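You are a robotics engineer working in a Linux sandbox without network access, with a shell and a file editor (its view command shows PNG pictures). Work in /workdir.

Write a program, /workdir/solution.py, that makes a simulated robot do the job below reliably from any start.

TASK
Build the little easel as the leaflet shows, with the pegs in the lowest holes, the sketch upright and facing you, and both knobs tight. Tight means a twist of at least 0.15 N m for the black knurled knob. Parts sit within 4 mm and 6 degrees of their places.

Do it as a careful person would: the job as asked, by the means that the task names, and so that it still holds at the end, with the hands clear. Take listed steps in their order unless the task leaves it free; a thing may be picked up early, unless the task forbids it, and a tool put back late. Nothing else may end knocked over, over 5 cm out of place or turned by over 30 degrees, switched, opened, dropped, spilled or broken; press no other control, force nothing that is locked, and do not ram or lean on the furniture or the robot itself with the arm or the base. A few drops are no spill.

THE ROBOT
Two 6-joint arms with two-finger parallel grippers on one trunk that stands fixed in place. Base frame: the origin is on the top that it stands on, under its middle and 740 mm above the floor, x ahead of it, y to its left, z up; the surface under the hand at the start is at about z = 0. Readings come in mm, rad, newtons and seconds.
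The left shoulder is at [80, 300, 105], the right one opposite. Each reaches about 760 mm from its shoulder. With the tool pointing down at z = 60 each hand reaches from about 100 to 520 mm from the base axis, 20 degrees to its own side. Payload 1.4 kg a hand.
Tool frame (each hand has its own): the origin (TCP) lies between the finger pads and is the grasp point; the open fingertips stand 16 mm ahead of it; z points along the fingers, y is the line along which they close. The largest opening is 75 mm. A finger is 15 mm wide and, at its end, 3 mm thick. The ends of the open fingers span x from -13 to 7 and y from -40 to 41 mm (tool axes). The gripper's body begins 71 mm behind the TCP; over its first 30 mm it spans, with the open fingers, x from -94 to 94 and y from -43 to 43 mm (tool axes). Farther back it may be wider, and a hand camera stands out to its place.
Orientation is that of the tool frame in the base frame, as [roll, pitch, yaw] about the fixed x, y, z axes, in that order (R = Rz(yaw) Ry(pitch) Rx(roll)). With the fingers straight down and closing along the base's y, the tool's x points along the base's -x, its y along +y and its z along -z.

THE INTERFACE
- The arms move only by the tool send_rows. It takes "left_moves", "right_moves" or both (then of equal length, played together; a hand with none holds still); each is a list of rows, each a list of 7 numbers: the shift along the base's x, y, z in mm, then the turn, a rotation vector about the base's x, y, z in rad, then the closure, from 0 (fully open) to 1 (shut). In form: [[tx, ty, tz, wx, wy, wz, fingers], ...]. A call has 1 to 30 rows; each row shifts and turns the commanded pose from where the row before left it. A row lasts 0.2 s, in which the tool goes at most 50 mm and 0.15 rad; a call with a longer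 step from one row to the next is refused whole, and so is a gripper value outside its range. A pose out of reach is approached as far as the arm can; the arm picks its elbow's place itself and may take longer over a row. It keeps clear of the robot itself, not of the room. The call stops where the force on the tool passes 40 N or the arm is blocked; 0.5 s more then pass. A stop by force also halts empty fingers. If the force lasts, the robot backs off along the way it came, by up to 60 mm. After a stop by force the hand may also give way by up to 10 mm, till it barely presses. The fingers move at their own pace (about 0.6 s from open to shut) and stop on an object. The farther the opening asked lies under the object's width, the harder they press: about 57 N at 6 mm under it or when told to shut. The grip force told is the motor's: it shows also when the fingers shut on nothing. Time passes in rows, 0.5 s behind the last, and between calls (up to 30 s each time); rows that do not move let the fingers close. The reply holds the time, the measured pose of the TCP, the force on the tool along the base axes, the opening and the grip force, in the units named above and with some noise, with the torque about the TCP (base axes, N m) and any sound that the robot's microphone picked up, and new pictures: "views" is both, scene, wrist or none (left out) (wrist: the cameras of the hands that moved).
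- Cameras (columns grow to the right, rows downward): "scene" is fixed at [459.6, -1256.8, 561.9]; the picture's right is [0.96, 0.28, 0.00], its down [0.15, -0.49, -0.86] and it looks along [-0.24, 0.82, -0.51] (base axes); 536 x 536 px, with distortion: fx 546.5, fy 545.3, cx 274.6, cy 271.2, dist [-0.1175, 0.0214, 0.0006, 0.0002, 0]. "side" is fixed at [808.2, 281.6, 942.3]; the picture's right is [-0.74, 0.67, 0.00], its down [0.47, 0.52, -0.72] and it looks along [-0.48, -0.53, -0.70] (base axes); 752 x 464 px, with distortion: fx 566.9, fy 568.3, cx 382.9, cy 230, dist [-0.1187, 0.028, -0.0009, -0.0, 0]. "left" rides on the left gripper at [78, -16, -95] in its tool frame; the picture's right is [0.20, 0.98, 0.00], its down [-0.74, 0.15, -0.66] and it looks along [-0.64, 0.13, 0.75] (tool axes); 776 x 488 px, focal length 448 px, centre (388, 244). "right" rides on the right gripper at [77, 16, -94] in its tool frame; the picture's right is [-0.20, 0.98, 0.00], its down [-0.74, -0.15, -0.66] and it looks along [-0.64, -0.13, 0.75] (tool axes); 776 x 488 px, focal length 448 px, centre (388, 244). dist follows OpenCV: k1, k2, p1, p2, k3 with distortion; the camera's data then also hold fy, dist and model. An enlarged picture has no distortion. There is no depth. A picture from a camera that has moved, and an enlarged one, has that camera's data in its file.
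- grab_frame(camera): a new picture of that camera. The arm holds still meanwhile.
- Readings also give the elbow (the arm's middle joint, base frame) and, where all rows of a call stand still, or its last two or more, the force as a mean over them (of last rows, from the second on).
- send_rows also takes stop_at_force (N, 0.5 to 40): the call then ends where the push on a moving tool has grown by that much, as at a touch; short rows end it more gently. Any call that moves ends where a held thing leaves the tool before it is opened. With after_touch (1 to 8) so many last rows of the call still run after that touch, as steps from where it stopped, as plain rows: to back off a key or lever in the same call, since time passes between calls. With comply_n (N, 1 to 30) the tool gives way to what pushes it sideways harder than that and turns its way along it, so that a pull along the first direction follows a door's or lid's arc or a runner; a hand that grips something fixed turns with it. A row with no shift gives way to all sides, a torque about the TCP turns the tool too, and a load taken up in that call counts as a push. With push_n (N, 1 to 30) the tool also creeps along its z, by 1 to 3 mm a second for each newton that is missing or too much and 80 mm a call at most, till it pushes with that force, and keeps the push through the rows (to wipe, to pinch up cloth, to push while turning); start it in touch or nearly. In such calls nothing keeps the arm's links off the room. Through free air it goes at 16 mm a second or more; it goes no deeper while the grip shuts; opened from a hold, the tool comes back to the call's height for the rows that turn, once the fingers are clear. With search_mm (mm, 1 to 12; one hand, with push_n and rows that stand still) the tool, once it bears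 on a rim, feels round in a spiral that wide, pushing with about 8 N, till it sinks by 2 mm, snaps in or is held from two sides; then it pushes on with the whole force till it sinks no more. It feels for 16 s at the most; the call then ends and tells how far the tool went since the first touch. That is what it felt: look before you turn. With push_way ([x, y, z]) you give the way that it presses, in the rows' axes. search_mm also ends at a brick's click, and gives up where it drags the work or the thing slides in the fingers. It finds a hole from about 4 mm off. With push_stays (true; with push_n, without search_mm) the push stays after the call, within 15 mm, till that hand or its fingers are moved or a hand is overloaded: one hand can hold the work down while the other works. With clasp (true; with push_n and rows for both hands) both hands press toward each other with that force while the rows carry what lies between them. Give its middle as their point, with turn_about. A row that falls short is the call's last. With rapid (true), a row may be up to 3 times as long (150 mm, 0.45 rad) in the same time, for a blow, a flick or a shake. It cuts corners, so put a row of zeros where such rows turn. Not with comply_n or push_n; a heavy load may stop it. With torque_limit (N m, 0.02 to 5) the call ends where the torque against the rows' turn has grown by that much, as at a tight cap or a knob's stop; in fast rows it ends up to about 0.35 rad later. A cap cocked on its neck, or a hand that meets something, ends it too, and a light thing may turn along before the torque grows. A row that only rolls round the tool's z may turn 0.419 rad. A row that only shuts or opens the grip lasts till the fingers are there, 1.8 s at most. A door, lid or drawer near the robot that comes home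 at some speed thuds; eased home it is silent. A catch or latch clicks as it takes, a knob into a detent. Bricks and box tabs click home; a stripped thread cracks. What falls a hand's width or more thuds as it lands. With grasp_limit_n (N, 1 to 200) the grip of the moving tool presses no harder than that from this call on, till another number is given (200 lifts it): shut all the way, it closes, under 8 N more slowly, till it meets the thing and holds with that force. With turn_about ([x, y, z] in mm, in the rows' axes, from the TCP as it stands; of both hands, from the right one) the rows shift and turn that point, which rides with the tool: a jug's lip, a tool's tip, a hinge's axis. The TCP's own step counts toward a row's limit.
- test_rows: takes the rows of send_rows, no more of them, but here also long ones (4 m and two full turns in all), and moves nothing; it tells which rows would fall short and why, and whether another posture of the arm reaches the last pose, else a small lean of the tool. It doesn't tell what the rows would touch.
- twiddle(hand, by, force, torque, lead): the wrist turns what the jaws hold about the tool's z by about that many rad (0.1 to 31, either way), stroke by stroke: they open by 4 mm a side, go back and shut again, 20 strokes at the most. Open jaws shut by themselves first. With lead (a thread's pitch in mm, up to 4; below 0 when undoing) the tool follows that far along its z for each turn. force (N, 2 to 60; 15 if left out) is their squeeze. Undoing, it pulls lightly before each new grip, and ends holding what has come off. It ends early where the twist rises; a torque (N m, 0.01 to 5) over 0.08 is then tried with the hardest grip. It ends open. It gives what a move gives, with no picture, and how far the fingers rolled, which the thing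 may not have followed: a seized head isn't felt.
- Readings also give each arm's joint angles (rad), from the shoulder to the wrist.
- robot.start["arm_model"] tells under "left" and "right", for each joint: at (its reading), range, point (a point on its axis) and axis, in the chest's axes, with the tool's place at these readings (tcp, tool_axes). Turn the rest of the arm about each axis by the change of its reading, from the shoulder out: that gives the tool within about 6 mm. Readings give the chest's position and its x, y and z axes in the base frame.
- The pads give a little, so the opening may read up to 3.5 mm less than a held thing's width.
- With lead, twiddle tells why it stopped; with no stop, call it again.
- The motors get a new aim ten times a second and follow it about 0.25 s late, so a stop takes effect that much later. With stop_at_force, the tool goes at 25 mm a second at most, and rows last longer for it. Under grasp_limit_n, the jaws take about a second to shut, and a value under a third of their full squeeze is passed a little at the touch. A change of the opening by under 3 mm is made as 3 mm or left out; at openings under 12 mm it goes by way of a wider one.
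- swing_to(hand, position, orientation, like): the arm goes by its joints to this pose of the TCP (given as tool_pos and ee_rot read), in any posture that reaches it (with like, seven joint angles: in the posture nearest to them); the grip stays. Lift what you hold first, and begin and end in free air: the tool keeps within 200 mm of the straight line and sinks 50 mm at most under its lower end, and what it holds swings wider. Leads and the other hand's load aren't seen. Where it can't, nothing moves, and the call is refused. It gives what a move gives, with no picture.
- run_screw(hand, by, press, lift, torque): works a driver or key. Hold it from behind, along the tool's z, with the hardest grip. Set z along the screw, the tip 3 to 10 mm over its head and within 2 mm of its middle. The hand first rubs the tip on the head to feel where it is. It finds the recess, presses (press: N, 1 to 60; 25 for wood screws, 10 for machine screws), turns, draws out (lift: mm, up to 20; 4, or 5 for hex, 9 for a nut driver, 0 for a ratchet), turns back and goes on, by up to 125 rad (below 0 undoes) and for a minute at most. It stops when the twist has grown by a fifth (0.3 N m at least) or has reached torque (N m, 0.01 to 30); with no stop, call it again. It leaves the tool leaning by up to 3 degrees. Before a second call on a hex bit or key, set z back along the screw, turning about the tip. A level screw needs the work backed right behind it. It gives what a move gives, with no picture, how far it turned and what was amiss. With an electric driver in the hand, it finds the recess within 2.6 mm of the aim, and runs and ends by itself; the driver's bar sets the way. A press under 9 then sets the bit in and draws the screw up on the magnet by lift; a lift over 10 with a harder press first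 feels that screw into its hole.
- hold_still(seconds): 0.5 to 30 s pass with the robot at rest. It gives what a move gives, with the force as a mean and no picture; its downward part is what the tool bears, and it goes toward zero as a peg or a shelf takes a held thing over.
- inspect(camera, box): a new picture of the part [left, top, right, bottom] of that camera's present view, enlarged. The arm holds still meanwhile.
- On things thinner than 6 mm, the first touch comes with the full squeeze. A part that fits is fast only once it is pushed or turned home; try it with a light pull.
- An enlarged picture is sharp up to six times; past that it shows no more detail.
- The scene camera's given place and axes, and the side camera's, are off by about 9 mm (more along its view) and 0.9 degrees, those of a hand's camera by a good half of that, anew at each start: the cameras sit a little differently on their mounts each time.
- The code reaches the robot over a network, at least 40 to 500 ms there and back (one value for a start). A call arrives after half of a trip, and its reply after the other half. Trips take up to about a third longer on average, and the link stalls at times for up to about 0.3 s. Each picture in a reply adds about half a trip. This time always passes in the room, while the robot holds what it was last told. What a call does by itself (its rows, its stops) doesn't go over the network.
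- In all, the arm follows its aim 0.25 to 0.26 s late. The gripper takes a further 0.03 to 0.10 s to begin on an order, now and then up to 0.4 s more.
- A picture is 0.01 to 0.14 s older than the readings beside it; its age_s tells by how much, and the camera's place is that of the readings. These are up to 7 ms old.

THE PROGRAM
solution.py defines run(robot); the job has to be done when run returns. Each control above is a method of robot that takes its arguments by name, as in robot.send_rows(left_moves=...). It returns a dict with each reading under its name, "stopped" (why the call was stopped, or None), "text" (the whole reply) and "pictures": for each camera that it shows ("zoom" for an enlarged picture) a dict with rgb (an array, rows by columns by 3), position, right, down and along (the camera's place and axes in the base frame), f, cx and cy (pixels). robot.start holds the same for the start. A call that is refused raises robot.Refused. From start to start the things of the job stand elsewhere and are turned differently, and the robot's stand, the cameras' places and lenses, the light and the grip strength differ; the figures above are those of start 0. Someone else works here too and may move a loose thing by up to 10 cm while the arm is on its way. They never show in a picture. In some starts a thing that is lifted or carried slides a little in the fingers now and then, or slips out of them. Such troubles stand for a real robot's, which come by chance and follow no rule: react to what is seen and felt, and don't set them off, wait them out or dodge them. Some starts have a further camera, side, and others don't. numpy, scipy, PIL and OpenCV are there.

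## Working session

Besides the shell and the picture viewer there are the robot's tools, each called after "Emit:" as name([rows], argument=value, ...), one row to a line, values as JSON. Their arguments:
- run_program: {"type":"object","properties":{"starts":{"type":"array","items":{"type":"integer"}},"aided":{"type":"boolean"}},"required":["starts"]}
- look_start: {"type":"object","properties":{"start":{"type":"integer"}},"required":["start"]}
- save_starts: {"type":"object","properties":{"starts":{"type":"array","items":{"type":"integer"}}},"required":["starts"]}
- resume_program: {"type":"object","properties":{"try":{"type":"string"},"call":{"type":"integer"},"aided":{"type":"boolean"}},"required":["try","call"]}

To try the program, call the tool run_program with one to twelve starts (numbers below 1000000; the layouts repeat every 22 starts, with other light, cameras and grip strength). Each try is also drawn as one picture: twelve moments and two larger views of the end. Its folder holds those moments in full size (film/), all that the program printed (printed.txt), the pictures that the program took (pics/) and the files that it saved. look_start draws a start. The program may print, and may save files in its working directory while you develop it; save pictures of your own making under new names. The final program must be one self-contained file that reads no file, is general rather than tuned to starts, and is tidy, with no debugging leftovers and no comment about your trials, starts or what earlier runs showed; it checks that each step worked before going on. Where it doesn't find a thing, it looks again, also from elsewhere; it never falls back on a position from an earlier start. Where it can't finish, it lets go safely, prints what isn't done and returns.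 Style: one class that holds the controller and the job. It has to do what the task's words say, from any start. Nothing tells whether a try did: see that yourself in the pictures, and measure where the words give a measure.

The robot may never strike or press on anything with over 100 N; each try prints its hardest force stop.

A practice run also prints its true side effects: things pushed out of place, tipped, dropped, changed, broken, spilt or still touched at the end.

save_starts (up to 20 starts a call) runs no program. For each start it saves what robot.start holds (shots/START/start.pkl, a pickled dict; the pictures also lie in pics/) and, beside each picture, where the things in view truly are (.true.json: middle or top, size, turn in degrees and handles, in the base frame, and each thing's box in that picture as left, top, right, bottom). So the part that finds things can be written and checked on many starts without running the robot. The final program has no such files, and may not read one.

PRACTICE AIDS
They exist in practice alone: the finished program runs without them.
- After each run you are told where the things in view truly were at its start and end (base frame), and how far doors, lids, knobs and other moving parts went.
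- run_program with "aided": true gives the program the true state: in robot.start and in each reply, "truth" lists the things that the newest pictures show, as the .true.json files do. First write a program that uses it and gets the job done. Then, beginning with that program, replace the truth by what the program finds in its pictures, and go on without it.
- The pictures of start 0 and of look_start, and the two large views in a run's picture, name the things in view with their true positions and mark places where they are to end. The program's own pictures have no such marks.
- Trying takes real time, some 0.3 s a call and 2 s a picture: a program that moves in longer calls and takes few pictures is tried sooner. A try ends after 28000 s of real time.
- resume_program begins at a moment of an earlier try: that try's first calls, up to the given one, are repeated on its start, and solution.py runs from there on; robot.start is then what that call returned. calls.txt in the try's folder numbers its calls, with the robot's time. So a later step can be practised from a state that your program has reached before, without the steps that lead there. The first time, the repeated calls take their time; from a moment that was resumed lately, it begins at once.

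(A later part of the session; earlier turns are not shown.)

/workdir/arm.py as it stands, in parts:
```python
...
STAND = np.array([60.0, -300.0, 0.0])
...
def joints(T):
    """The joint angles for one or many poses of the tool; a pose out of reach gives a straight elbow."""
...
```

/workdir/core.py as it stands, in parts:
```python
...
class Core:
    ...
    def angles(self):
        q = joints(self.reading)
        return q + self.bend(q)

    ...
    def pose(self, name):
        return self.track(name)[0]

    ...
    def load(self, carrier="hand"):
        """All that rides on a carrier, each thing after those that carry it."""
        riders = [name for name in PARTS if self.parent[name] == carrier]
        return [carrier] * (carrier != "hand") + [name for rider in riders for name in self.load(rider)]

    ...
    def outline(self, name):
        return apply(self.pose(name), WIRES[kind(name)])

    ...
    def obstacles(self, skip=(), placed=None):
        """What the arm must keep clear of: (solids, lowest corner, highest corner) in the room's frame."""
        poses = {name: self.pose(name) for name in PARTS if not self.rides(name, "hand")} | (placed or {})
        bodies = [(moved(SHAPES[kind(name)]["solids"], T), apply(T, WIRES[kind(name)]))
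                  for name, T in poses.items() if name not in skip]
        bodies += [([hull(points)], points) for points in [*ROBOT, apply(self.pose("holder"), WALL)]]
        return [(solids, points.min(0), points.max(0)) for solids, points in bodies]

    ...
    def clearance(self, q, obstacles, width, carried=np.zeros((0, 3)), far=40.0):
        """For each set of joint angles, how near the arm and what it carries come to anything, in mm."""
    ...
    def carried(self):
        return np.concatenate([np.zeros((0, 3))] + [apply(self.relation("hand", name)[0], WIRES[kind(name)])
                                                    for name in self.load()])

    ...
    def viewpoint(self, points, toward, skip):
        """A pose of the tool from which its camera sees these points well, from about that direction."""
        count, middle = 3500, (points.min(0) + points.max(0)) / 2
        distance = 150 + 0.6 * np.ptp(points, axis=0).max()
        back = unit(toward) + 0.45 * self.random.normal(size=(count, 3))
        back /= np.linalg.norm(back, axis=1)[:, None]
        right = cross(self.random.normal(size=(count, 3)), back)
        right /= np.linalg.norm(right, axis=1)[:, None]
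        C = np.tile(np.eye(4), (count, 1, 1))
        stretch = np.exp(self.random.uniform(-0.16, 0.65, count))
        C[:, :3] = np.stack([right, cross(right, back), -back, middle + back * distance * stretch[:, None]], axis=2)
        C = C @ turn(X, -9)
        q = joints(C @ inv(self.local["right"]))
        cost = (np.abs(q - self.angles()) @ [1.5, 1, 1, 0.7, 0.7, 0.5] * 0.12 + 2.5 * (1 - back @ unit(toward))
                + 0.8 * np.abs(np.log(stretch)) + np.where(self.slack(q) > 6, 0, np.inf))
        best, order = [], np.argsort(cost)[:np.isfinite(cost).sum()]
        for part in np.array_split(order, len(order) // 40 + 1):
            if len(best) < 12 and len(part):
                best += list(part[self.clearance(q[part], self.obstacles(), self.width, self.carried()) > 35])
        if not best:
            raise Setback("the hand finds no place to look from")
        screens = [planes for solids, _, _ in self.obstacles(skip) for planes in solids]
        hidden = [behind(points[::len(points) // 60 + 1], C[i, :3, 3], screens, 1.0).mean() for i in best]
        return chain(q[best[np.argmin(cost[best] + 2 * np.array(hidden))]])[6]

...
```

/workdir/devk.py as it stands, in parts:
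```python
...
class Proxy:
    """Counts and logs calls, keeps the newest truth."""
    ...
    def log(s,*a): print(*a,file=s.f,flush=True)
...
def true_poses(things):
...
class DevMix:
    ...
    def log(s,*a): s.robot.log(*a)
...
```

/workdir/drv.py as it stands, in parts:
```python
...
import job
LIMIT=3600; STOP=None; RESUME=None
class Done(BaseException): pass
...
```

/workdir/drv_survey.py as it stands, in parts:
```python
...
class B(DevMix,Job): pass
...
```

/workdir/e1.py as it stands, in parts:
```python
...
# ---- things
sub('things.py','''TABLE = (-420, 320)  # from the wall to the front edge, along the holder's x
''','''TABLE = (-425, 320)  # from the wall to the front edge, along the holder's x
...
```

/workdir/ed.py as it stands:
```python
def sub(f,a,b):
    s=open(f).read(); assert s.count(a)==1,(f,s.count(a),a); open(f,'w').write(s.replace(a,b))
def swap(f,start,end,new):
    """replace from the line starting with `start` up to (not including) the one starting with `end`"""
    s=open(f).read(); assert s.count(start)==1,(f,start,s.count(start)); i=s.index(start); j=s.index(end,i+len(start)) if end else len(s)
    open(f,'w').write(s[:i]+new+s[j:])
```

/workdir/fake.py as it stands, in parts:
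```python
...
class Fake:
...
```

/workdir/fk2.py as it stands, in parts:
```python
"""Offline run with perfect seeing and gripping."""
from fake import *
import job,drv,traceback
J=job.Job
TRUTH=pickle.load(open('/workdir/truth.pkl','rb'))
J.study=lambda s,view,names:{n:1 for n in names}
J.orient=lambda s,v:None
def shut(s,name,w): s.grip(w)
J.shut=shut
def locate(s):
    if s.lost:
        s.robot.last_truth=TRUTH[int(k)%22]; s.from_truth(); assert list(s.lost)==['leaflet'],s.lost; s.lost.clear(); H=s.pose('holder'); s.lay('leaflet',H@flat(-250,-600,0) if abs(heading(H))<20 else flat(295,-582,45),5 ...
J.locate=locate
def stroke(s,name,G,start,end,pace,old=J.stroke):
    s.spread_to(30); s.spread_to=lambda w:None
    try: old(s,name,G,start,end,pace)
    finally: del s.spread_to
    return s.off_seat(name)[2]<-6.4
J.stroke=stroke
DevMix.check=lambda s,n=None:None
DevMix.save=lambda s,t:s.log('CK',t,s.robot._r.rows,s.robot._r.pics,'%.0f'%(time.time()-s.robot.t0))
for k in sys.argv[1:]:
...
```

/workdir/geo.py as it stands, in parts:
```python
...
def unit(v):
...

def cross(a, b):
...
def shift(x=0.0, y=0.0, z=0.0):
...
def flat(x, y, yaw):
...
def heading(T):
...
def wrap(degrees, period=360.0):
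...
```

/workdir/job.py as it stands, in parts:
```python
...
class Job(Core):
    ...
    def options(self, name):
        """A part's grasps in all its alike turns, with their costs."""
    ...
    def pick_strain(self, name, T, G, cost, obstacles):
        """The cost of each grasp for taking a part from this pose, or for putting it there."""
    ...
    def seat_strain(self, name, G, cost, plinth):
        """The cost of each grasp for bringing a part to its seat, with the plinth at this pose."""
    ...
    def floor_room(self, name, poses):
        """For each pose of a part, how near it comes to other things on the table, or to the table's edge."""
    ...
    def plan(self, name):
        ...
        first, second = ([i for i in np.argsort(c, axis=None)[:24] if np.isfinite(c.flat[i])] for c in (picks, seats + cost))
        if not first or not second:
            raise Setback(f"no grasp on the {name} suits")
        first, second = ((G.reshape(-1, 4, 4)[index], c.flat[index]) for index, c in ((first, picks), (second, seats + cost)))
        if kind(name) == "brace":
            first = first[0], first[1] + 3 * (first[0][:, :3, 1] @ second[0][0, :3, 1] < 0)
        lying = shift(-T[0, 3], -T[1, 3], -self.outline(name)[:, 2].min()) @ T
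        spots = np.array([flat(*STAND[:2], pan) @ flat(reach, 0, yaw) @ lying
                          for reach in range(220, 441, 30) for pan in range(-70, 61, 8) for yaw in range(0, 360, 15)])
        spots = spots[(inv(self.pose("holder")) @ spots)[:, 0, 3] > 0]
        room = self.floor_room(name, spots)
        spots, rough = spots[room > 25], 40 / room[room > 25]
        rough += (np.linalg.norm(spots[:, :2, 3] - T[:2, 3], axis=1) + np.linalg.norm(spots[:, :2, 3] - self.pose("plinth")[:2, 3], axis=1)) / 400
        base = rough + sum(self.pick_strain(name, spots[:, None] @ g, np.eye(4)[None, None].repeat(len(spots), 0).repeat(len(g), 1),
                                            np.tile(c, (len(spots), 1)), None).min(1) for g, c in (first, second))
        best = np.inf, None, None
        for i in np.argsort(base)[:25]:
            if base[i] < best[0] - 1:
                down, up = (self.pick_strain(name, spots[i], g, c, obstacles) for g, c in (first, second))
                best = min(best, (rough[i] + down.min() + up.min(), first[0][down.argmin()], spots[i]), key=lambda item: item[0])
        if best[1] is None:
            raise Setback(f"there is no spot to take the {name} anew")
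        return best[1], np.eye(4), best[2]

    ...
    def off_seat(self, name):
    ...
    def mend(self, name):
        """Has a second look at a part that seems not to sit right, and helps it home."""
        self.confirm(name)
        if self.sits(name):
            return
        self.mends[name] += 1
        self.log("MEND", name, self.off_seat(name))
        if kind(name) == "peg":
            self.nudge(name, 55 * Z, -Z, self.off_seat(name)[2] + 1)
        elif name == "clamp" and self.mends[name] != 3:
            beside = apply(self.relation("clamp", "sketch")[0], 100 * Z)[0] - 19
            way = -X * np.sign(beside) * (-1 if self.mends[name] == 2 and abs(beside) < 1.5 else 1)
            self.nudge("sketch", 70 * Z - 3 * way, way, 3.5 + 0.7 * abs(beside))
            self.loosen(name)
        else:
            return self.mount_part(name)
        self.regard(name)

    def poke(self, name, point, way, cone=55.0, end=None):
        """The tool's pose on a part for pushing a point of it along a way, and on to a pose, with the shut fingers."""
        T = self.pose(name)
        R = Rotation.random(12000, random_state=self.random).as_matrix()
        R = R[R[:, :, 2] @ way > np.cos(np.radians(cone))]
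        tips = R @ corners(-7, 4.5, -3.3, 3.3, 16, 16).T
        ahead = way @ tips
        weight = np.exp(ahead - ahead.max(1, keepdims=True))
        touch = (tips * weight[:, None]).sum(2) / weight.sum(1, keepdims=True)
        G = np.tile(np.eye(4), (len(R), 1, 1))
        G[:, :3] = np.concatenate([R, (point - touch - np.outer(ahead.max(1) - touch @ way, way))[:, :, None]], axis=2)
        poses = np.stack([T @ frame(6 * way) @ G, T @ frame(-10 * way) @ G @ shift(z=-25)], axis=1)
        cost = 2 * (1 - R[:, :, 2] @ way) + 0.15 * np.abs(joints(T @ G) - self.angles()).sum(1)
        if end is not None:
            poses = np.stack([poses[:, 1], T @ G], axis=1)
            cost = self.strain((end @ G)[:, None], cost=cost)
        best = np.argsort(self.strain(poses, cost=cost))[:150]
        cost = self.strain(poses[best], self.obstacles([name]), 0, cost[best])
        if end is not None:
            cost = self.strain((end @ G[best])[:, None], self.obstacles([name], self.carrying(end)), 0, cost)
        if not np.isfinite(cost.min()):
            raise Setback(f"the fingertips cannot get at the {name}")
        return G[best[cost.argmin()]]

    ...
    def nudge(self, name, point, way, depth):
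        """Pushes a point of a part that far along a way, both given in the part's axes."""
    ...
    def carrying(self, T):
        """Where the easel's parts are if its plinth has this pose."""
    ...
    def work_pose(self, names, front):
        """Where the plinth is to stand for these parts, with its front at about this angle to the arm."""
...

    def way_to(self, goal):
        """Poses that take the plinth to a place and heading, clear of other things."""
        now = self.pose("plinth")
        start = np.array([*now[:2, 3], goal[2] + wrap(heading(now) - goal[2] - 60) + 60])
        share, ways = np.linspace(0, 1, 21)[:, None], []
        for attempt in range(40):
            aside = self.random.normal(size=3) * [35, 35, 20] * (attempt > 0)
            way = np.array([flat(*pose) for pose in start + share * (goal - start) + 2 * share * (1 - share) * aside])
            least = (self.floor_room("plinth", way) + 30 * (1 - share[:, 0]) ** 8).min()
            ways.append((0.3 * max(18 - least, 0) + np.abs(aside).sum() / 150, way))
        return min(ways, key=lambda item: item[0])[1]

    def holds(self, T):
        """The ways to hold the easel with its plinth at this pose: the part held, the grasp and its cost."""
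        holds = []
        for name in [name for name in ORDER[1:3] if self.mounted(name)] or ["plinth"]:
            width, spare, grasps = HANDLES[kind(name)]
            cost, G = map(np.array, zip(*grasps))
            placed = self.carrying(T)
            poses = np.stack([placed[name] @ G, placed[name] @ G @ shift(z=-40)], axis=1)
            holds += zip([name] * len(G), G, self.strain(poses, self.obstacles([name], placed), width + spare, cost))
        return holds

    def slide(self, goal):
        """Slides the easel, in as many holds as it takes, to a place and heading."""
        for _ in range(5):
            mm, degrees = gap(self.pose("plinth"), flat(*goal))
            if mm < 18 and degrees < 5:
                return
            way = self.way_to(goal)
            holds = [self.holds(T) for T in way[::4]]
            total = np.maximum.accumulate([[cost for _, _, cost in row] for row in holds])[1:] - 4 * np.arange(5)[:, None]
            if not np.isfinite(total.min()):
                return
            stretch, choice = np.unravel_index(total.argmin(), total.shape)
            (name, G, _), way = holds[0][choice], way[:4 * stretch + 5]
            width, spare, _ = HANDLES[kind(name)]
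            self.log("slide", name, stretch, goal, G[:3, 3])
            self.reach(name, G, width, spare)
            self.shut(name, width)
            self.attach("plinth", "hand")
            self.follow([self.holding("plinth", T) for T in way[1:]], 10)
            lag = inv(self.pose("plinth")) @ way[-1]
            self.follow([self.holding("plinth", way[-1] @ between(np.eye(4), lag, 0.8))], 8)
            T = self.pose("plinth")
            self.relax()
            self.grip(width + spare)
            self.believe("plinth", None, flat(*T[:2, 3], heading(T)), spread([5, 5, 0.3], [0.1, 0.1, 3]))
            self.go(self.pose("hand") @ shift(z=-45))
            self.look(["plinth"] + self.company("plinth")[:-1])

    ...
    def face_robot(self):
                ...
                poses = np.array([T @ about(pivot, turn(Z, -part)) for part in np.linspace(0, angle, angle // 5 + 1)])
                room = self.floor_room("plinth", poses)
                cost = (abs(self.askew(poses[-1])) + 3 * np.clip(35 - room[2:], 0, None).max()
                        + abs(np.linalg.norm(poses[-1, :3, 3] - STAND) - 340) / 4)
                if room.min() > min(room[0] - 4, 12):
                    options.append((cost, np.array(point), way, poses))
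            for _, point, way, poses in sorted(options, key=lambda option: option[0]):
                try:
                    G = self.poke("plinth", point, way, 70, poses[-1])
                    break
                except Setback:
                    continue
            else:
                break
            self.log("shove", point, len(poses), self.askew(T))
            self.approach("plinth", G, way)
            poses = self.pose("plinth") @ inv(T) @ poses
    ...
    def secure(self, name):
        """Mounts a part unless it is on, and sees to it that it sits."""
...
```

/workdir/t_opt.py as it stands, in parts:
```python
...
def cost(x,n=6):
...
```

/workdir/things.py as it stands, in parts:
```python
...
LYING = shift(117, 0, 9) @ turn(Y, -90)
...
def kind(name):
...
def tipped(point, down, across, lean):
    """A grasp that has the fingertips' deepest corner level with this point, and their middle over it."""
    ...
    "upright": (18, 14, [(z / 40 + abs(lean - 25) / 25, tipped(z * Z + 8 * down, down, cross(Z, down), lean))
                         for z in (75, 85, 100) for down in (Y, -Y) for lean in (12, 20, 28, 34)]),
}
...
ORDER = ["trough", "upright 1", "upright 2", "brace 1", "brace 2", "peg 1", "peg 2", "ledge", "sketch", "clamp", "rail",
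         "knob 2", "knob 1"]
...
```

```bash
cd /workdir && sed -i "s/s.robot.last_truth=TRUTH/s.robot.last_truth=TRUTH/" fk2.py && (timeout 560 python3 fk2.py 0 1 2 7 8 9 10 11 > /tmp/a.txt 2>&1 &  timeout 560 python3 fk2.py 3 5 6 12 13 14 15 > /tmp/b.txt 2>&1; wait); cat /tmp/a.txt /tmp/b.txt | grep -v ^calls; grep CK /tmp/fk/0/log.txt | tr '\n' ';'
```

```text
#396 setback: the hand finds no place to look from secure secure mend confirm viewpoint
#718 the easel is built
start 0 rows 4493 pics 297 cpu 74
#660 the easel is built
start 1 rows 4256 pics 281 cpu 60
#373 setback: the hand finds no place to look from secure secure mend confirm viewpoint
#384 setback: the hand finds no place to look from secure secure mend confirm viewpoint
#392 setback: the hand finds no place to look from recover confirm viewpoint
#398 setback: the hand finds no place to look from recover confirm viewpoint
#406 setback: the hand finds no place to look from recover confirm viewpoint
#414 setback: the hand finds no place to look from recover confirm viewpoint
start 2 rows 2210 pics 190 cpu 33
#391 setback: the hand finds no place to look from secure secure mend confirm viewpoint
#405 setback: the hand finds no place to look from secure secure mend confirm viewpoint
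#688 the easel is built
start 7 rows 4545 pics 293 cpu 49
#372 setback: the fingertips cannot get at the sketch secure secure mend nudge poke
#673 the easel is built
start 8 rows 4197 pics 291 cpu 46
#235 setback: there is no spot to take the ledge anew secure secure mount_part fetch plan
#245 setback: there is no spot to take the ledge anew secure secure mount_part fetch plan
#255 setback: there is no spot to take the ledge anew secure secure mount_part fetch plan
#265 setback: there is no spot to take the ledge anew secure secure mount_part fetch plan
#275 setback: there is no spot to take the ledge anew secure secure mount_part fetch plan
#285 setback: there is no spot to take the ledge anew secure secure mount_part fetch plan
start 9 rows 1326 pics 143 cpu 47
#669 the easel is built
start 10 rows 4436 pics 284 cpu 57
#697 the easel is built
start 11 rows 4380 pics 292 cpu 42
#691 the easel is built
start 3 rows 4289 pics 283 cpu 72
#2 setback: the hand finds no place to look from calibrate calibrate behold viewpoint
#4 setback: the hand finds no place to look from recover confirm viewpoint
#6 setback: the hand finds no place to look from recover confirm viewpoint
#8 setback: the hand finds no place to look from recover confirm viewpoint
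#10 setback: the hand finds no place to look from recover confirm viewpoint
#12 setback: the hand finds no place to look from recover confirm viewpoint
start 5 rows 15 pics 2 cpu 1
Traceback (most recent call last):
  File "/workdir/fk2.py", line 24, in <module>
    f=Fake(int(k)); t=time.time(); drv.LIMIT=500; drv.run(f)
                                                  ~~~~~~~^^^
  File "/workdir/drv.py", line 36, in run
    try: b.run()
         ~~~~~^^
  File "/workdir/job.py", line 758, in run
    self.work()
    ~~~~~~~~~^^
  File "/workdir/job.py", line 702, in work
    self.secure(name)
    ~~~~~~~~~~~^^^^^^
  File "/workdir/drv.py", line 14, in secure
    Job.secure(s,name)
    ~~~~~~~~~~^^^^^^^^
  File "/workdir/job.py", line 694, in secure
    self.mend(name)
    ~~~~~~~~~^^^^^^
  File "/workdir/job.py", line 449, in mend
    self.nudge("sketch", 70 * Z - 3 * way, way, 3.5 + 0.7 * abs(beside))
    ~~~~~~~~~~^^^^^^^^^^^^^^^^^^^^^^^^^^^^^^^^^^^^^^^^^^^^^^^^^^^^^^^^^^
  File "/workdir/job.py", line 490, in nudge
    G = self.poke(name, point, way)
  File "/workdir/job.py", line 475, in poke
    if not np.isfinite(cost.min()):
                       ~~~~~~~~^^
ValueError: zero-size array to reduction operation minimum which has no identity
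CK survey 0 0 0;CK cal 43 5 1;CK trough 115 17 2;CK upright1 299 35 5;CK upright2 434 48 6;CK brace1 579 64 12;CK brace2 729 80 18;CK peg1 1038 102 26;CK peg2 1228 116 28;CK ledge 1472 143 34;CK sketch 1617 156 38;CK rail 2362 219 52;CK knob2 2476 231 54;CK knob1 2566 243 56;CK face0 2735 252 59;CK tight2 3587 272 67;CK tight1 4442 295 74;
```

```bash
cd /workdir && python3 - <<'E'
from ed import sub, swap
sub('job.py','way = -X * np.sign(beside) * (-1','way = -X * np.copysign(1, beside) * (-1')
sub('core.py','back = unit(toward) + 0.45 * self.random.normal(size=(count, 3))','back = unit(toward) + self.random.uniform(0.3, 0.9, (count, 1)) * self.random.normal(size=(count, 3))')
E
python3 - <<'E'
import sys; sys.argv=sys.argv[:1]
from fake import *
TR=pickle.load(open('/workdir/truth.pkl','rb'))
for k in range(22):
    TP=true_poses(TR[k]); print(k,*[f"{n[:2]}({T[0,3]:.0f},{T[1,3]:.0f},{heading(T@inv(LYING) if 'upr' in n else T):.0f})" for n,T in sorted(TP.items())])
E
```

```text
0 cl(276,-648,-2) ho(180,-30,0) kn(374,-96,24) kn(312,-52,5) le(177,-680,-4) pl(267,-285,2) ra(376,-685,-15) tr(409,-305,-6) up(442,-467,-8) up(451,-517,-2)
1 cl(321,-590,-7) ho(230,20,0) kn(407,-79,-28) kn(485,-59,30) le(236,-590,-5) pl(241,-230,-10) ra(497,-587,1) tr(426,-212,26) up(467,-403,-2) up(448,-439,5)
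2 cl(282,-634,15) ho(230,20,0) kn(407,-125,22) kn(464,-11,-10) le(178,-602,8) pl(249,-222,-24) ra(420,-623,25) tr(433,-274,27) up(478,-374,8) up(500,-450,0)
3 cl(250,-658,31) ho(180,-30,0) kn(405,-119,28) kn(447,-43,11) le(95,-638,-14) pl(265,-272,-4) ra(380,-665,7) tr(397,-308,-6) up(289,-443,-6) up(466,-517,-2)
4 cl(617,-348,26) ho(113,70,45) kn(318,157,49) kn(262,137,85) le(490,-422,33) pl(345,-51,52) ra(698,-258,45) tr(442,74,55) up(506,-125,51) up(674,-82,41)
5 cl(312,-619,-3) ho(230,20,0) kn(418,-46,-1) kn(403,61,-5) le(221,-587,6) pl(235,-246,-17) ra(419,-596,-10) tr(456,-161,33) up(430,-413,-4) up(437,-462,-1)
6 cl(334,-578,3) ho(230,20,0) kn(381,-63,-16) kn(401,42,15) le(237,-585,7) pl(226,-235,-3) ra(413,-627,8) tr(380,-188,26) up(479,-387,-1) up(466,-450,-7)
7 cl(326,-637,-7) ho(230,20,0) kn(387,-82,-28) kn(476,-61,35) le(216,-577,0) pl(271,-263,3) ra(438,-600,27) tr(452,-198,-13) up(451,-401,-1) up(509,-443,3)
8 cl(285,-680,-3) ho(180,-30,0) kn(399,-127,-20) kn(424,-44,-37) le(166,-643,-1) pl(222,-254,10) ra(394,-677,-20) tr(394,-251,14) up(425,-427,-3) up(377,-470,0)
9 cl(278,-677,-1) ho(180,-30,0) kn(384,-185,19) kn(356,-9,24) le(186,-631,3) pl(251,-317,6) ra(404,-635,18) tr(408,-341,-19) up(433,-471,-5) up(388,-505,0)
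10 cl(311,-629,-12) ho(230,20,0) kn(382,-37,-15) kn(394,44,32) le(196,-634,-6) pl(233,-240,9) ra(500,-489,1) tr(453,-280,-14) up(464,-409,-5) up(424,-461,3)
11 cl(261,-685,-5) ho(180,-30,0) kn(387,-78,10) kn(390,-27,-6) le(165,-693,5) pl(241,-288,-21) ra(351,-694,-3) tr(431,-336,17) up(353,-455,-1) up(342,-497,9)
12 cl(263,-676,-7) ho(180,-30,0) kn(357,-173,16) kn(321,12,-5) le(143,-685,14) pl(258,-317,1) ra(416,-668,-21) tr(420,-326,24) up(460,-470,-6) up(353,-503,8)
13 cl(251,-680,15) ho(180,-30,0) kn(388,-94,0) kn(332,-4,-25) le(149,-661,-4) pl(260,-314,5) ra(372,-691,-1) tr(423,-323,-17) up(424,-454,4) up(350,-509,6)
14 cl(319,-607,-4) ho(230,20,0) kn(446,-69,-22) kn(371,-56,-6) le(203,-607,-3) pl(229,-228,22) ra(471,-591,-17) tr(429,-227,-14) up(438,-405,-3) up(432,-465,-5)
15 cl(327,-600,2) ho(230,20,0) kn(377,-75,-26) kn(451,41,-15) le(245,-588,-1) pl(273,-233,7) ra(439,-618,-3) tr(472,-169,3) up(463,-383,-3) up(434,-447,4)
16 cl(207,-647,-2) ho(130,-30,0) kn(214,-190,-9) kn(341,-20,29) le(104,-636,23) pl(210,-325,0) ra(372,-562,-2) tr(387,-267,2) up(337,-454,3) up(338,-505,0)
17 cl(263,-622,9) ho(180,-30,0) kn(313,-105,-17) kn(417,-126,39) le(162,-663,0) pl(256,-283,-8) ra(440,-594,-2) tr(437,-314,-2) up(429,-441,-5) up(403,-497,1)
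18 cl(264,-649,9) ho(180,-30,0) kn(314,-159,0) kn(379,-56,-20) le(147,-672,-21) pl(255,-319,2) ra(421,-631,-12) tr(422,-257,-6) up(411,-449,5) up(342,-530,-4)
19 cl(277,-666,-6) ho(180,-30,0) kn(340,-86,-21) kn(355,8,-35) le(196,-675,0) pl(225,-253,4) ra(409,-607,13) tr(417,-226,-8) up(372,-411,6) up(435,-483,-1)
20 cl(272,-656,10) ho(180,-30,0) kn(373,-193,-1) kn(336,-122,5) le(166,-628,-6) pl(228,-302,-18) ra(375,-669,-6) tr(400,-310,-5) up(459,-470,-2) up(388,-505,0)
21 cl(266,-691,12) ho(180,-30,0) kn(404,-219,11) kn(357,-109,-11) le(141,-672,-22) pl(221,-297,-12) ra(387,-660,-1) tr(410,-384,-21) up(347,-468,-6) up(356,-512,3)
```

```bash
cd /workdir && cat > t_a.py <<'E'
import sys; sys.argv=sys.argv[:1]
exec(open('fk2.py').read().split('for k in sys')[0])
os.chdir('/tmp/fk'); k=5
f=Fake(5); b=drv.B(Proxy(f)); b.locate()
print({n:b.pose(n)[:3,3].round() for n in ('leaflet','holder','plinth')}, b.width, b.clearance(b.angles(),b.obstacles(),b.width))
for o in b.obstacles(): print(o[1].round(),o[2].round(),b.clearance(b.angles(),[o],b.width),b.clearance(SURVEY[2],[o],b.width))
E
python3 t_a.py
```

```text
{'leaflet': array([ -20., -580.,    0.]), 'holder': array([230.,  20.,   0.]), 'plinth': array([ 235., -246.,    0.])} 75.0 [33.49]
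[215. -65.   0.] [325. 105.  20.] [40.] [40.]
[ 139. -366.    2.] [ 343. -130.   28.] [40.] [40.]
[ -75. -790.    0.] [  76. -370.  265.] [33.49] [32.96]
[ 195. -683.    0.] [ 265. -489.   24.] [40.] [40.]
[ 292. -705.    0.] [ 348. -533.   20.] [40.] [40.]
[ 196. -422.    0.] [ 430. -390.   18.] [40.] [40.]
[ 203. -471.    0.] [ 437. -449.   18.] [40.] [40.]
[ 391. -682.    0.] [ 447. -510.   14.] [40.] [40.]
[ 403. -232.    0.] [509. -90.  16.] [40.] [40.]
[403. -61.   0.] [433. -31.  16.] [40.] [40.]
[388.  46.   0.] [418.  76.  16.] [40.] [40.]
[227. -45.   6.] [233.  85. 106.] [40.] [40.]
[265. -49.   8.] [315. -41.  54.] [40.] [40.]
[265.  -4.   8.] [315.   4.  54.] [40.] [40.]
[286.  33.   3.] [304.  51.  58.] [40.] [40.]
[286.  77.   3.] [304.  95.  58.] [40.] [40.]
[-50. -50.   0.] [ 50.  50. 900.] [40.] [40.]
[  0. 250.   0.] [500. 350. 450.] [40.] [40.]
[ -395. -1480.     0.] [-195.  920.  900.] [40.] [40.]
```

```bash
cd /workdir && python3 - <<'E'
from ed import sub, swap
sub('core.py','''            if len(best) < 12 and len(part):
                best += list(part[self.clearance(q[part], self.obstacles(), self.width, self.carried()) > 35])
''','''            if len(best) < 24 and len(part):
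                room = self.clearance(q[part], self.obstacles(), self.width, self.carried())
                cost[part] += 0.1 * (40 - room)
                best += list(part[room > 18])
''')
E
grep -n "slide\|STEP" /tmp/fk/9/log.txt | head -20; cat > t_a.py <<'E'
import sys; sys.argv=sys.argv[:1]
exec(open('fk2.py').read().split('for k in sys')[0])
os.chdir('/tmp/fk'); k=9
f=Fake(9); b=drv.B(Proxy(f)); b.locate(); b.calibrated=True
for n in ORDER[:7]: b.secure(n)
pickle.dump({k:v for k,v in b.__dict__.items() if k!='robot'},open('/tmp/s9.pkl','wb'))
print(b.pose('plinth')[:2,3],heading(b.pose('plinth')))
name='ledge'; T,(cost,G)=b.pose(name),b.options(name); ob=b.obstacles([name])
picks=b.pick_strain(name,T,G,cost,ob); seats=b.seat_strain(name,G,0*cost,b.pose('plinth'))
for nm,c in(('picks',picks),('seats',seats)):
    print(nm,np.isfinite(c).sum())
    for i in np.argsort(c,axis=None)[:6]: g=G.reshape(-1,4,4)[i]; print('  ',c.flat[i].round(1),g[:3,3].round(),g[:3,2],g[:3,1])
E
python3 t_a.py
```

```text
13:STEP trough
41:STEP upright 1
44:slide plinth 4 [ 385. -300.  -66.] [-31.76  82.2   37.57]
90:STEP upright 2
123:STEP brace 1
164:STEP brace 2
205:STEP peg 1
208:slide upright 1 4 [ 369.24 -321.62 -112.  ] [ 0.   -9.01 83.12]
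256:STEP peg 2
292:STEP ledge
305:STEP ledge
318:STEP ledge
331:STEP ledge
344:STEP ledge
357:STEP ledge
[ 369.21 -321.65] -112.00010114734933
picks 76
   1.0 [10.  1. 21.] [ 0.  0. -1.] [1. 0. 0.]
   1.1 [10.  2. 21.] [ 0.   -0.09 -1.  ] [1. 0. 0.]
   1.2 [10.  4. 22.] [ 0.   -0.17 -0.98] [1. 0. 0.]
   1.4 [10.  5. 22.] [ 0.   -0.26 -0.97] [1. 0. 0.]
   1.4 [10. -9. 21.] [ 0.  0. -1.] [1. 0. 0.]
   1.4 [10. 11. 21.] [ 0.  0. -1.] [1. 0. 0.]
seats 17
   0.4 [ 10. -92.  17.] [ 0.    0.73 -0.68] [-1.  0.  0.]
   0.4 [ 10. -96.  20.] [ 0.    0.73 -0.68] [-1.  0.  0.]
   0.4 [ 10. -92.  20.] [ 0.    0.73 -0.68] [-1.  0.  0.]
   0.4 [ 10. -96.  18.] [ 0.    0.69 -0.72] [-1.  0.  0.]
   0.4 [ 10. -96.  21.] [ 0.    0.69 -0.72] [-1.  0.  0.]
   0.5 [ 10. -88.  20.] [ 0.    0.73 -0.68] [-1.  0.  0.]
```

```bash
cd /workdir && python3 - <<'E'
from ed import sub, swap
sub('job.py','for i in np.argsort(base)[:25]:\n            if base[i] < best[0] - 1:','for number, i in enumerate(np.argsort(base)[:400]):\n            if base[i] < best[0] - 1 - number / 15:')
sub('job.py','for reach in range(220, 441, 30) for pan in range(-70, 61, 8)','for reach in range(220, 501, 30) for pan in range(-78, 71, 8)')
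sub('job.py','spots, rough = spots[room > 25], 40 / room[room > 25]','spots, rough = spots[room > 18], 50 / room[room > 18]')
E
(timeout 560 python3 fk2.py 9 2 7 8 16 17 18 19 > /tmp/a.txt 2>&1 &  timeout 560 python3 fk2.py 5 6 12 13 14 15 20 21 > /tmp/b.txt 2>&1; wait); cat /tmp/a.txt /tmp/b.txt | grep -v ^calls
```

```text
#366 setback: the fingertips cannot get at the sketch secure secure mend nudge poke
#377 setback: the hand finds no place to look from secure secure mend confirm viewpoint
#392 setback: the fingertips cannot get at the sketch secure secure mend nudge poke
#680 the easel is built
start 9 rows 4347 pics 293 cpu 57
#188 setback: no grasp on the peg 1 suits secure secure mount_part fetch plan
#202 setback: no grasp on the peg 1 suits secure secure mount_part fetch plan
#215 setback: no grasp on the peg 1 suits secure secure mount_part fetch plan
#227 setback: no grasp on the peg 1 suits secure secure mount_part fetch plan
#241 setback: no grasp on the peg 1 suits secure secure mount_part fetch plan
#255 setback: no grasp on the peg 1 suits secure secure mount_part fetch plan
start 2 rows 1334 pics 125 cpu 45
#374 setback: the hand finds no place to look from secure secure mend confirm viewpoint
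#668 the easel is built
start 7 rows 4278 pics 287 cpu 72
#672 the easel is built
start 8 rows 4238 pics 289 cpu 62
#758 the easel is built
start 16 rows 4571 pics 297 cpu 75
#366 setback: the fingertips cannot get at the sketch secure secure mend nudge poke
#677 the easel is built
start 17 rows 4248 pics 287 cpu 67
#666 the easel is built
start 18 rows 4246 pics 284 cpu 61
#687 the easel is built
start 19 rows 4312 pics 286 cpu 53
#681 the easel is built
start 5 rows 4341 pics 283 cpu 63
#688 the easel is built
start 6 rows 4453 pics 284 cpu 66
#361 setback: the fingertips cannot get at the sketch secure secure mend nudge poke
#676 the easel is built
start 12 rows 4144 pics 289 cpu 61
#675 the easel is built
start 13 rows 4339 pics 288 cpu 75
#690 the easel is built
start 14 rows 4540 pics 286 cpu 76
#674 the easel is built
start 15 rows 4378 pics 284 cpu 70
#685 the easel is built
start 20 rows 4263 pics 289 cpu 49
#362 setback: the fingertips cannot get at the sketch secure secure mend nudge poke
#665 the easel is built
start 21 rows 4197 pics 289 cpu 46
```

```bash
cd /workdir && cat > t_a.py <<'E'
import sys; args=sys.argv[1:]; sys.argv=sys.argv[:1]
exec(open('fk2.py').read().split('for k in sys')[0])
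os.chdir('/tmp/fk'); k=int(args[0])
f=Fake(k); b=drv.B(Proxy(f)); b.locate(); b.calibrated=True
try:
    for n in ORDER[:int(args[1])]: b.secure(n)
except Setback as e: print(e)
pickle.dump(({k:v for k,v in b.__dict__.items() if k!='robot'},f.T,f.r),open(f'/tmp/s{k}_{args[1]}.pkl','wb'))
print(k,b.pose('plinth')[:2,3],heading(b.pose('plinth')))
E
cat > lds.py <<'E'
import sys; args=sys.argv[1:]; sys.argv=sys.argv[:1]
exec(open('/workdir/fk2.py').read().split('for k in sys')[0])
os.chdir('/tmp/fk')
def lds(k,n):
    f=Fake(k); b=drv.B.__new__(drv.B); d,f.T,f.r=pickle.load(open(f'/tmp/s{k}_{n}.pkl','rb')); b.__dict__.update(d); b.robot=Proxy(f); return b
E
(python3 t_a.py 9 10 & python3 t_a.py 2 6; wait); cat > t_b.py <<'E'
from lds import *
b=lds(9,10)
print(b.off_seat('clamp'))
for i in range(12):
    toward=Z+np.r_[b.random.normal(size=2),0]
    try: T=b.viewpoint(b.outline('clamp'),toward,['clamp']); C=T@MOUNT; print(unit(toward),unit(C[:3,3]-b.pose('clamp')[:3,3]),gap(C,b.pose('clamp'))[0].round())
    except Setback as e: print(unit(toward),e)
for s in (1,-1):
  for z in (40,55,70,80):
    for y in (0,-30,-45):
      try: G=b.poke('sketch',np.array([-3*s,y,z]),s*X); print(s,z,y,G[:3,2],end='; ')
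      except Setback as e: print(s,z,y,'no',end='; ')
    print()
b=lds(2,6)
name='peg 1'; T,(cost,G)=b.pose(name),b.options(name); ob=b.obstacles([name])
picks=b.pick_strain(name,T,G,cost,ob); seats=b.seat_strain(name,G,0*cost,b.pose('plinth')); print(np.isfinite(picks).sum(),np.isfinite(seats).sum(),T[:3,3])
E
python3 t_b.py; grep "slide" /tmp/fk/2/log.txt
```

```text
no grasp on the peg 1 suits
2 [ 333.85 -241.7 ] -53.99997549703237
the fingertips cannot get at the sketch
9 [ 369.21 -321.65] -112.00010114734933
[ 0.    0.    3.47  0.    0.   -0.  ]
[-0.24 -0.56  0.79] [-0.5  -0.35  0.79] 267.0
[-0.4  -0.81  0.44] [-0.66 -0.36  0.66] 287.0
[ 0.19 -0.76  0.63] [-0.62 -0.62  0.48] 246.0
[-0.15 -0.    0.99] [-0.47  0.28  0.84] 287.0
[-0.64 -0.1   0.76] [-0.55  0.3   0.78] 290.0
[0.47 0.71 0.52] [-0.54  0.52  0.66] 267.0
[0.25 0.02 0.97] [-0.26  0.22  0.94] 271.0
[ 0.08 -0.42  0.9 ] [-0.37 -0.26  0.89] 267.0
[ 0.65 -0.39  0.65] [-0.6   0.45  0.66] 309.0
[-0.48 -0.18  0.86] [-0.35 -0.12  0.93] 260.0
[-0.35 -0.66  0.66] [-0.62 -0.56  0.55] 250.0
[0.75 0.32 0.58] [-0.67  0.42  0.62] 315.0
1 40 0 [ 0.65  0.6  -0.46]; 1 40 -30 no; 1 40 -45 no; 
1 55 0 [ 0.66  0.56 -0.49]; 1 55 -30 no; 1 55 -45 no; 
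1 70 0 [ 0.67  0.69 -0.28]; 1 70 -30 no; 1 70 -45 no; 
1 80 0 no; 1 80 -30 no; 1 80 -45 no; 
-1 40 0 [-0.84  0.31 -0.46]; -1 40 -30 [-0.88  0.38 -0.29]; -1 40 -45 [-0.84  0.41 -0.34]; 
-1 55 0 [-0.88  0.38 -0.28]; -1 55 -30 [-0.84  0.4  -0.36]; -1 55 -45 [-0.85  0.45 -0.28]; 
-1 70 0 [-0.88  0.4  -0.27]; -1 70 -30 [-0.85  0.43 -0.31]; -1 70 -45 [-0.8   0.43 -0.42]; 
-1 80 0 [-0.87  0.42 -0.26]; -1 80 -30 [-0.85  0.46 -0.25]; -1 80 -45 [-0.81  0.52 -0.26]; 
60 0 [295.01  41.83   3.  ]
slide plinth 4 [ 333.88 -241.78  -54.  ] [-31.76 -82.2   37.57]
slide upright 1 0 [ 399.17 -276.28 -104.  ] [ 0.   -9.27 81.63]
```

```bash
cd /workdir && python3 - <<'E'
from ed import sub, swap
sub('core.py','back = unit(toward) + self.random.uniform(0.3, 0.9, (count, 1)) * self.random.normal(size=(count, 3))',
'''back = 0.45 * self.random.normal(size=(count, 3))
        back += np.where(np.arange(count)[:, None] % 3, unit(toward), 0.6 * unit(STAND - middle) + Z)''')
sub('things.py','for z in (75, 85, 100) for down in (Y, -Y) for lean in (12, 20, 28, 34)]','for z in (75, 85, 100) for down in (Y, -Y, X, -X) for lean in (12, 20, 28, 34)]')
sub('job.py','def poke(self, name, point, way, cone=55.0, end=None):','def poke(self, name, point, way, end=None):')
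sub('job.py','R = R[R[:, :, 2] @ way > np.cos(np.radians(cone))]','R = R[R[:, :, 2] @ way > (0.57 if kind(name) == "peg" else 0.34)]')
sub('job.py','self.poke("plinth", point, way, 70, poses[-1])','self.poke("plinth", point, way, poses[-1])')
E
cat > t_b.py <<'E'
from lds import *
b=lds(9,10)
for s in (1,-1):
  for z in (55,70):
    for y in (-20,0,15,30):
      try: G=b.poke('sketch',np.array([-3*s,y,z]),s*X); print(s,z,y,G[:3,2],end='; ')
      except Setback as e: print(s,z,y,'no',end='; ')
    print()
E
python3 t_b.py; python3 t_a.py 2 6; grep slide /tmp/fk/log.txt
```

```text
1 55 -20 no; 1 55 0 [ 0.64  0.65 -0.41]; 1 55 15 [ 0.66  0.62 -0.43]; 1 55 30 [ 0.68  0.68 -0.26]; 
1 70 -20 no; 1 70 0 no; 1 70 15 [ 0.63  0.74 -0.24]; 1 70 30 no; 
-1 55 -20 [-0.86  0.37 -0.36]; -1 55 0 [-0.89  0.35 -0.3 ]; -1 55 15 [-0.88  0.3  -0.38]; -1 55 30 [-0.88  0.37 -0.31]; 
-1 70 -20 [-0.84  0.43 -0.33]; -1 70 0 [-0.88  0.38 -0.27]; -1 70 15 [-0.89  0.36 -0.28]; -1 70 30 [-0.9   0.34 -0.28]; 
no grasp on the peg 1 suits
2 [ 333.85 -241.7 ] -53.99997549703237
slide plinth 4 [ 333.88 -241.78  -54.  ] [-31.76 -82.2   37.57]
```

```bash
cd /workdir && python3 - <<'E'
from ed import sub, swap
sub('job.py','self.nudge("sketch", 70 * Z - 3 * way, way, 3.5 + 0.7 * abs(beside))','self.nudge("sketch", 15 * Y + 58 * Z - 3 * way, way, 3.2 + 0.58 * abs(beside))')
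E
cat > t_b.py <<'E'
from lds import *
b=lds(2,6)
goal=b.work_pose(ORDER[5:],-108); print(goal)
for T in b.way_to(goal)[::4]:
    h=b.holds(T); print(T[:2,3].round(),round(heading(T)),[(n[-1],G[:3,2].round(1).tolist(),G[2,3].round(),round(c,1)) for n,G,c in sorted(h,key=lambda x:x[2]) if np.isfinite(c)][:4])
for reach in (280,310,340,370,400):
    print(reach,[int(np.isfinite([c for _,_,c in b.holds(flat(60+reach,-300,a))]).sum()) for a in range(-54,-121,-6)])
E
python3 t_b.py
```

```text
[ 399.17 -276.28 -104.  ]
[ 334. -242.] -54 [('1', [0.0, 0.9, -0.5], np.float64(82.0), np.float64(2.4)), ('1', [0.0, 0.8, -0.6], np.float64(83.0), np.float64(2.7)), ('1', [0.0, 0.9, -0.5], np.float64(92.0), np.float64(2.7)), ('1', [0.0, 0.9, -0.3], np.float64(80.0), np.float64(2.7))]
[ 356. -266.] -67 [('1', [0.0, 0.9, -0.5], np.float64(82.0), np.float64(2.4)), ('1', [0.0, 0.8, -0.6], np.float64(83.0), np.float64(2.7)), ('1', [0.0, 0.9, -0.5], np.float64(92.0), np.float64(2.7)), ('1', [0.0, 0.8, -0.6], np.float64(93.0), np.float64(2.9))]
[ 374. -281.] -78 []
[ 387. -288.] -88 [('1', [0.0, 0.8, -0.6], np.float64(108.0), np.float64(6.0))]
[ 396. -287.] -97 []
[ 399. -276.] -104 [('1', [0.0, 0.8, -0.6], np.float64(83.0), np.float64(3.3)), ('1', [-0.8, 0.0, -0.6], np.float64(83.0), np.float64(3.3)), ('1', [0.0, 0.8, -0.6], np.float64(93.0), np.float64(3.6)), ('2', [-0.8, 0.0, -0.6], np.float64(83.0), np.float64(3.6))]
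280 [27, 24, 19, 12, 1, 0, 0, 0, 0, 2, 8, 24]
310 [31, 29, 23, 14, 6, 0, 0, 0, 0, 4, 12, 26]
340 [32, 30, 25, 16, 9, 3, 3, 3, 0, 8, 20, 31]
370 [33, 33, 29, 19, 12, 8, 7, 6, 1, 17, 29, 33]
400 [33, 33, 29, 18, 12, 11, 11, 11, 10, 18, 29, 33]
```

```bash
cd /workdir && python3 - <<'E'
from ed import sub, swap
swap('job.py','    def way_to(self, goal):','    def holds(self','''    def ways_to(self, goal):
        """Rows of poses that take the plinth to a place and heading, each with a cost that grows near other things."""
        now = self.pose("plinth")
        start = np.array([*now[:2, 3], goal[2] + wrap(heading(now) - goal[2] - 60) + 60])
        share, ways = np.linspace(0, 1, 21)[:, None], []
        for attempt in range(60):
            aside = self.random.normal(size=3) * [1, 1, 0.3] * np.sqrt(attempt) * 7
            way = np.array([flat(*pose) for pose in start + share * (goal - start) + 4 * share * (1 - share) * aside])
            least = (self.floor_room("plinth", way) + 30 * (1 - share[:, 0]) ** 8).min()
            ways.append((0.6 * max(18 - least, 0) + np.abs(aside).sum() / 60, way))
        return sorted(ways, key=lambda item: item[0])

    def haul(self, goal):
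        """The part to hold, the grasp and the poses that take the easel as far toward a goal as one hold can."""
        best = np.inf, None
        for number, (rough, way) in enumerate(self.ways_to(goal)):
            if rough + number / 6 - 14 < best[0] and rough < 9:
                worst = 0
                for step, T in enumerate(way[::4]):
                    holds = self.holds(T)
                    worst = np.maximum(worst, [cost for _, _, cost in holds])
                    if not np.isfinite(worst.min()):
                        break
                    if step:
                        best = min(best, (rough + worst.min() - 4 * step, (*holds[worst.argmin()][:2], way[:4 * step + 1])),
                                   key=lambda item: item[0])
        return best[1]

''')
swap('job.py','''            mm, degrees = gap(self.pose("plinth"), flat(*goal))''','''            self.reach(name, G, width, spare)''','''            mm, degrees = gap(self.pose("plinth"), flat(*goal))
            haul = (mm > 18 or degrees > 5) and self.haul(goal)
            if not haul:
                return
            name, G, way = haul
            width, spare, _ = HANDLES[kind(name)]
            self.log("slide", name, len(way), goal, G[:3, 3])
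''')
E
cat > fkall.sh <<'E'
#!/bin/bash
cd /workdir; a=""; b=""; i=0
for k in "$@"; do if (( i++ % 2 )); then a="$a $k"; else b="$b $k"; fi; done
(python3 fk2.py $a > /tmp/a.txt 2>&1 & python3 fk2.py $b > /tmp/b.txt 2>&1; wait); cat /tmp/a.txt /tmp/b.txt | grep -v "^calls\|is built"
E
chmod +x fkall.sh; sed -i 's/^LIMIT=3600; STOP=None/LIMIT=3600; STOP=os.environ.get("STOP")/' drv.py; STOP="peg 2" timeout 570 ./fkall.sh 0 1 2 3 5 6 7 8 9 10 11 12 13 14 15 16 17 18 19 20 21; for k in 0 1 2 3 5 6 7 8 9 10 11 12 13 14 15 16 17 18 19 20 21; do echo $k $(grep ^slide /tmp/fk/$k/log.txt | cut -d']' -f1 | cut -c7-); done
```

```text
start 1 rows 1431 pics 121 cpu 61
start 3 rows 1180 pics 113 cpu 40
start 6 rows 1435 pics 121 cpu 63
#32 setback: there is no spot to take the upright 1 anew secure secure mount_part fetch plan
start 8 rows 1181 pics 121 cpu 40
start 10 rows 1313 pics 124 cpu 52
start 12 rows 1167 pics 113 cpu 24
start 14 rows 1285 pics 115 cpu 35
start 16 rows 1240 pics 113 cpu 39
start 18 rows 1149 pics 113 cpu 37
start 20 rows 1207 pics 113 cpu 34
start 0 rows 1295 pics 119 cpu 48
start 2 rows 1299 pics 113 cpu 41
start 5 rows 1438 pics 123 cpu 64
start 7 rows 1293 pics 117 cpu 43
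start 9 rows 1218 pics 115 cpu 37
start 11 rows 1178 pics 113 cpu 32
start 13 rows 1143 pics 113 cpu 25
start 15 rows 1297 pics 119 cpu 54
start 17 rows 1155 pics 113 cpu 36
start 19 rows 1169 pics 113 cpu 38
#33 setback: no grasp on the upright 1 suits secure secure mount_part fetch plan
#46 setback: no grasp on the upright 1 suits secure secure mount_part fetch plan
#59 setback: no grasp on the upright 1 suits secure secure mount_part fetch plan
#71 setback: no grasp on the upright 1 suits secure secure mount_part fetch plan
#83 setback: no grasp on the upright 1 suits secure secure mount_part fetch plan
#96 setback: no grasp on the upright 1 suits secure secure mount_part fetch plan
start 21 rows 318 pics 59 cpu 24
0 plinth 21 [ 352.13 -258.94 -58. upright 1 17 [ 352.13 -258.94 -100. upright 1 17 [ 352.13 -258.94 -100. upright 2 21 [ 352.13 -258.94 -100.
1 plinth 21 [ 392.57 -229.31 -54. upright 1 13 [ 392.57 -229.31 -96. upright 1 13 [ 392.57 -229.31 -96. upright 1 17 [ 392.57 -229.31 -96. upright 1 21 [ 392.57 -229.31 -96.
2 plinth 21 [ 333.88 -241.78 -54. upright 1 21 [ 399.17 -276.28 -104.
3 plinth 21 [ 369.24 -278.38 -62. upright 1 21 [ 369.24 -278.38 -104.
5 plinth 21 [ 357.99 -214.55 -50. upright 1 17 [ 386.83 -206.28 -92. upright 1 13 [ 386.83 -206.28 -92. upright 1 17 [ 386.83 -206.28 -92. upright 1 17 [ 386.83 -206.28 -92. upright 1 21 [ 386.83 -206.28 -92.
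6 plinth 21 [ 386.83 -206.28 -50. upright 1 13 [ 386.83 -206.28 -92. upright 1 13 [ 386.83 -206.28 -92. upright 1 13 [ 386.83 -206.28 -92. upright 1 17 [ 386.83 -206.28 -92. upright 1 13 [ 386.83 -206.28 -92.
7 plinth 21 [ 392.57 -229.31 -54. upright 1 17 [ 392.57 -229.31 -96. upright 1 17 [ 392.57 -229.31 -96. upright 1 17 [ 392.57 -229.31 -96.
8 plinth 21 [ 396.69 -252.68 -58. upright 1 21 [ 396.69 -252.68 -100.
9 upright 1 21 [ 366.98 -343.14 -74. upright 1 21 [ 366.98 -343.14 -116.
10 plinth 21 [ 386.83 -206.28 -50. upright 1 17 [ 386.83 -206.28 -92. upright 1 13 [ 386.83 -206.28 -92. upright 1 13 [ 386.83 -206.28 -92. upright 1 13 [ 386.83 -206.28 -92. upright 1 17 [ 386.83 -206.28 -92.
11 plinth 21 [ 352.13 -258.94 -58. upright 1 21 [ 352.13 -258.94 -100.
12 plinth 21 [ 385. -300. -66. upright 1 21 [ 385. -300. -108.
13 plinth 21 [ 354.28 -279.42 -62. upright 1 21 [ 354.28 -279.42 -104.
14 plinth 21 [ 372.41 -210.42 -50. upright 1 17 [ 386.83 -206.28 -92. upright 1 17 [ 386.83 -206.28 -92.
15 plinth 21 [ 401.25 -202.15 -50. upright 1 13 [ 392.57 -229.31 -96. upright 1 13 [ 392.57 -229.31 -96. upright 1 13 [ 392.57 -229.31 -96. upright 1 17 [ 392.57 -229.31 -96.
16 plinth 21 [ 340. -300. -66. upright 1 21 [ 340. -300. -108.
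17 plinth 21 [ 384.21 -277.33 -62. upright 1 21 [ 384.21 -277.33 -104.
18 plinth 21 [ 354.28 -279.42 -62. upright 1 21 [ 370. -300. -108.
19 plinth 21 [ 363.23 -235.55 -54. upright 1 21 [ 377.9 -232.43 -96.
20 plinth 21 [ 400. -300. -66. upright 1 21 [ 384.21 -322.67 -112.
21
```

```bash
cd /workdir && cat > t_b.py <<'E'
from lds import *
b=lds(2,6)
for z,lean in((75,20),(75,34),(100,34),(100,45),(130,34),(130,45)):
  G=tipped(z*Z+8*Y,Y,cross(Z,Y),lean)
  for a in (-90,-102,-114):
    P=flat(400,-300,a); pl=b.carrying(P); T=pl['upright 1']@G
    q=joints(np.array([T,T@shift(z=-40)])); print(z,lean,a,np.degrees(q[0]).round(),np.degrees(q[1]).round(),b.clearance(q,b.obstacles(['upright 1'],pl),32),b.clearance(q,b.obstacles([],pl),32))
print(np.degrees(LIMITS))
E
python3 t_b.py
```

```text
75 20 -90 [ -0. -51. 169.  -9.  -0.  -0.] [ -0. -71. 168.  13.  -0.  -0.] [ 11.83 -25.04] [  7.   -25.04]
75 20 -102 [ 18. -45. 167. -10.  28.  11.] [ 28. -60. 166.  10.  37.  16.] [-12.11 -31.37] [-12.11 -31.37]
75 20 -114 [ 30. -32. 161.  -7.  50.  25.] [ 42. -39. 158.  13.  59.  37.] [11.83  1.22] [7.   1.22]
75 34 -90 [ -0. -41. 155.   9.  -0.  -0.] [ -0. -52. 153.  24.  -0.  -0.] [12.44 10.42] [ 7.   10.42]
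75 34 -102 [ 13. -37. 153.  11.  21.  15.] [ 19. -47. 151.  25.  25.  19.] [  0.21 -15.85] [  0.21 -15.85]
75 34 -114 [ 23. -29. 148.  16.  38.  31.] [ 32. -35. 144.  30.  43.  39.] [12.44 14.08] [ 7.   14.08]
100 34 -90 [ -0. -42. 150.  16.  -0.  -0.] [ -0. -52. 147.  29.  -0.  -0.] [28.   12.61] [ 7.   12.61]
100 34 -102 [ 13. -39. 148.  17.  21.  15.] [ 19. -47. 145.  30.  25.  19.] [ -3.74 -15.64] [ -3.74 -15.64]
100 34 -114 [ 23. -30. 143.  22.  38.  31.] [ 32. -35. 139.  36.  43.  39.] [31.57 13.58] [ 7.   13.58]
100 45 -90 [ -0. -32. 139.  28.  -0.  -0.] [ -0. -39. 135.  39.  -0.  -0.] [28. 28.] [4.23 8.24]
100 45 -102 [ 10. -30. 137.  30.  15.  16.] [ 13. -36. 133.  41.  18.  19.] [24.11  5.31] [4.23 5.31]
100 45 -114 [ 18. -24. 133.  34.  28.  32.] [ 23. -28. 128.  46.  31.  38.] [28.99 32.42] [4.23 8.24]
130 34 -90 [ -0. -42. 143.  23.  -0.  -0.] [ -0. -50. 140.  34.  -0.  -0.] [28.   17.27] [ 7.   15.99]
130 34 -102 [ 13. -39. 141.  24.  21.  15.] [ 19. -46. 138.  36.  25.  19.] [ -3.07 -12.87] [ -3.07 -12.87]
130 34 -114 [ 23. -31. 136.  29.  38.  31.] [ 32. -35. 132.  43.  43.  39.] [27.81 14.22] [ 7.   14.22]
130 45 -90 [ -0. -32. 132.  35.  -0.  -0.] [ -0. -37. 128.  45.  -0.  -0.] [28. 28.] [ 7.   10.95]
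130 45 -102 [ 10. -30. 130.  36.  15.  16.] [ 13. -35. 126.  47.  18.  19.] [24.05  9.72] [7.   9.72]
130 45 -114 [ 18. -24. 126.  41.  28.  32.] [ 23. -27. 121.  52.  31.  38.] [28.97 32.62] [ 7.   10.95]
[[-114.59  -88.01   25.78  -88.01  -88.01 -117.97]
 [ 114.59  117.97  174.98   88.01   88.01  117.97]]
```

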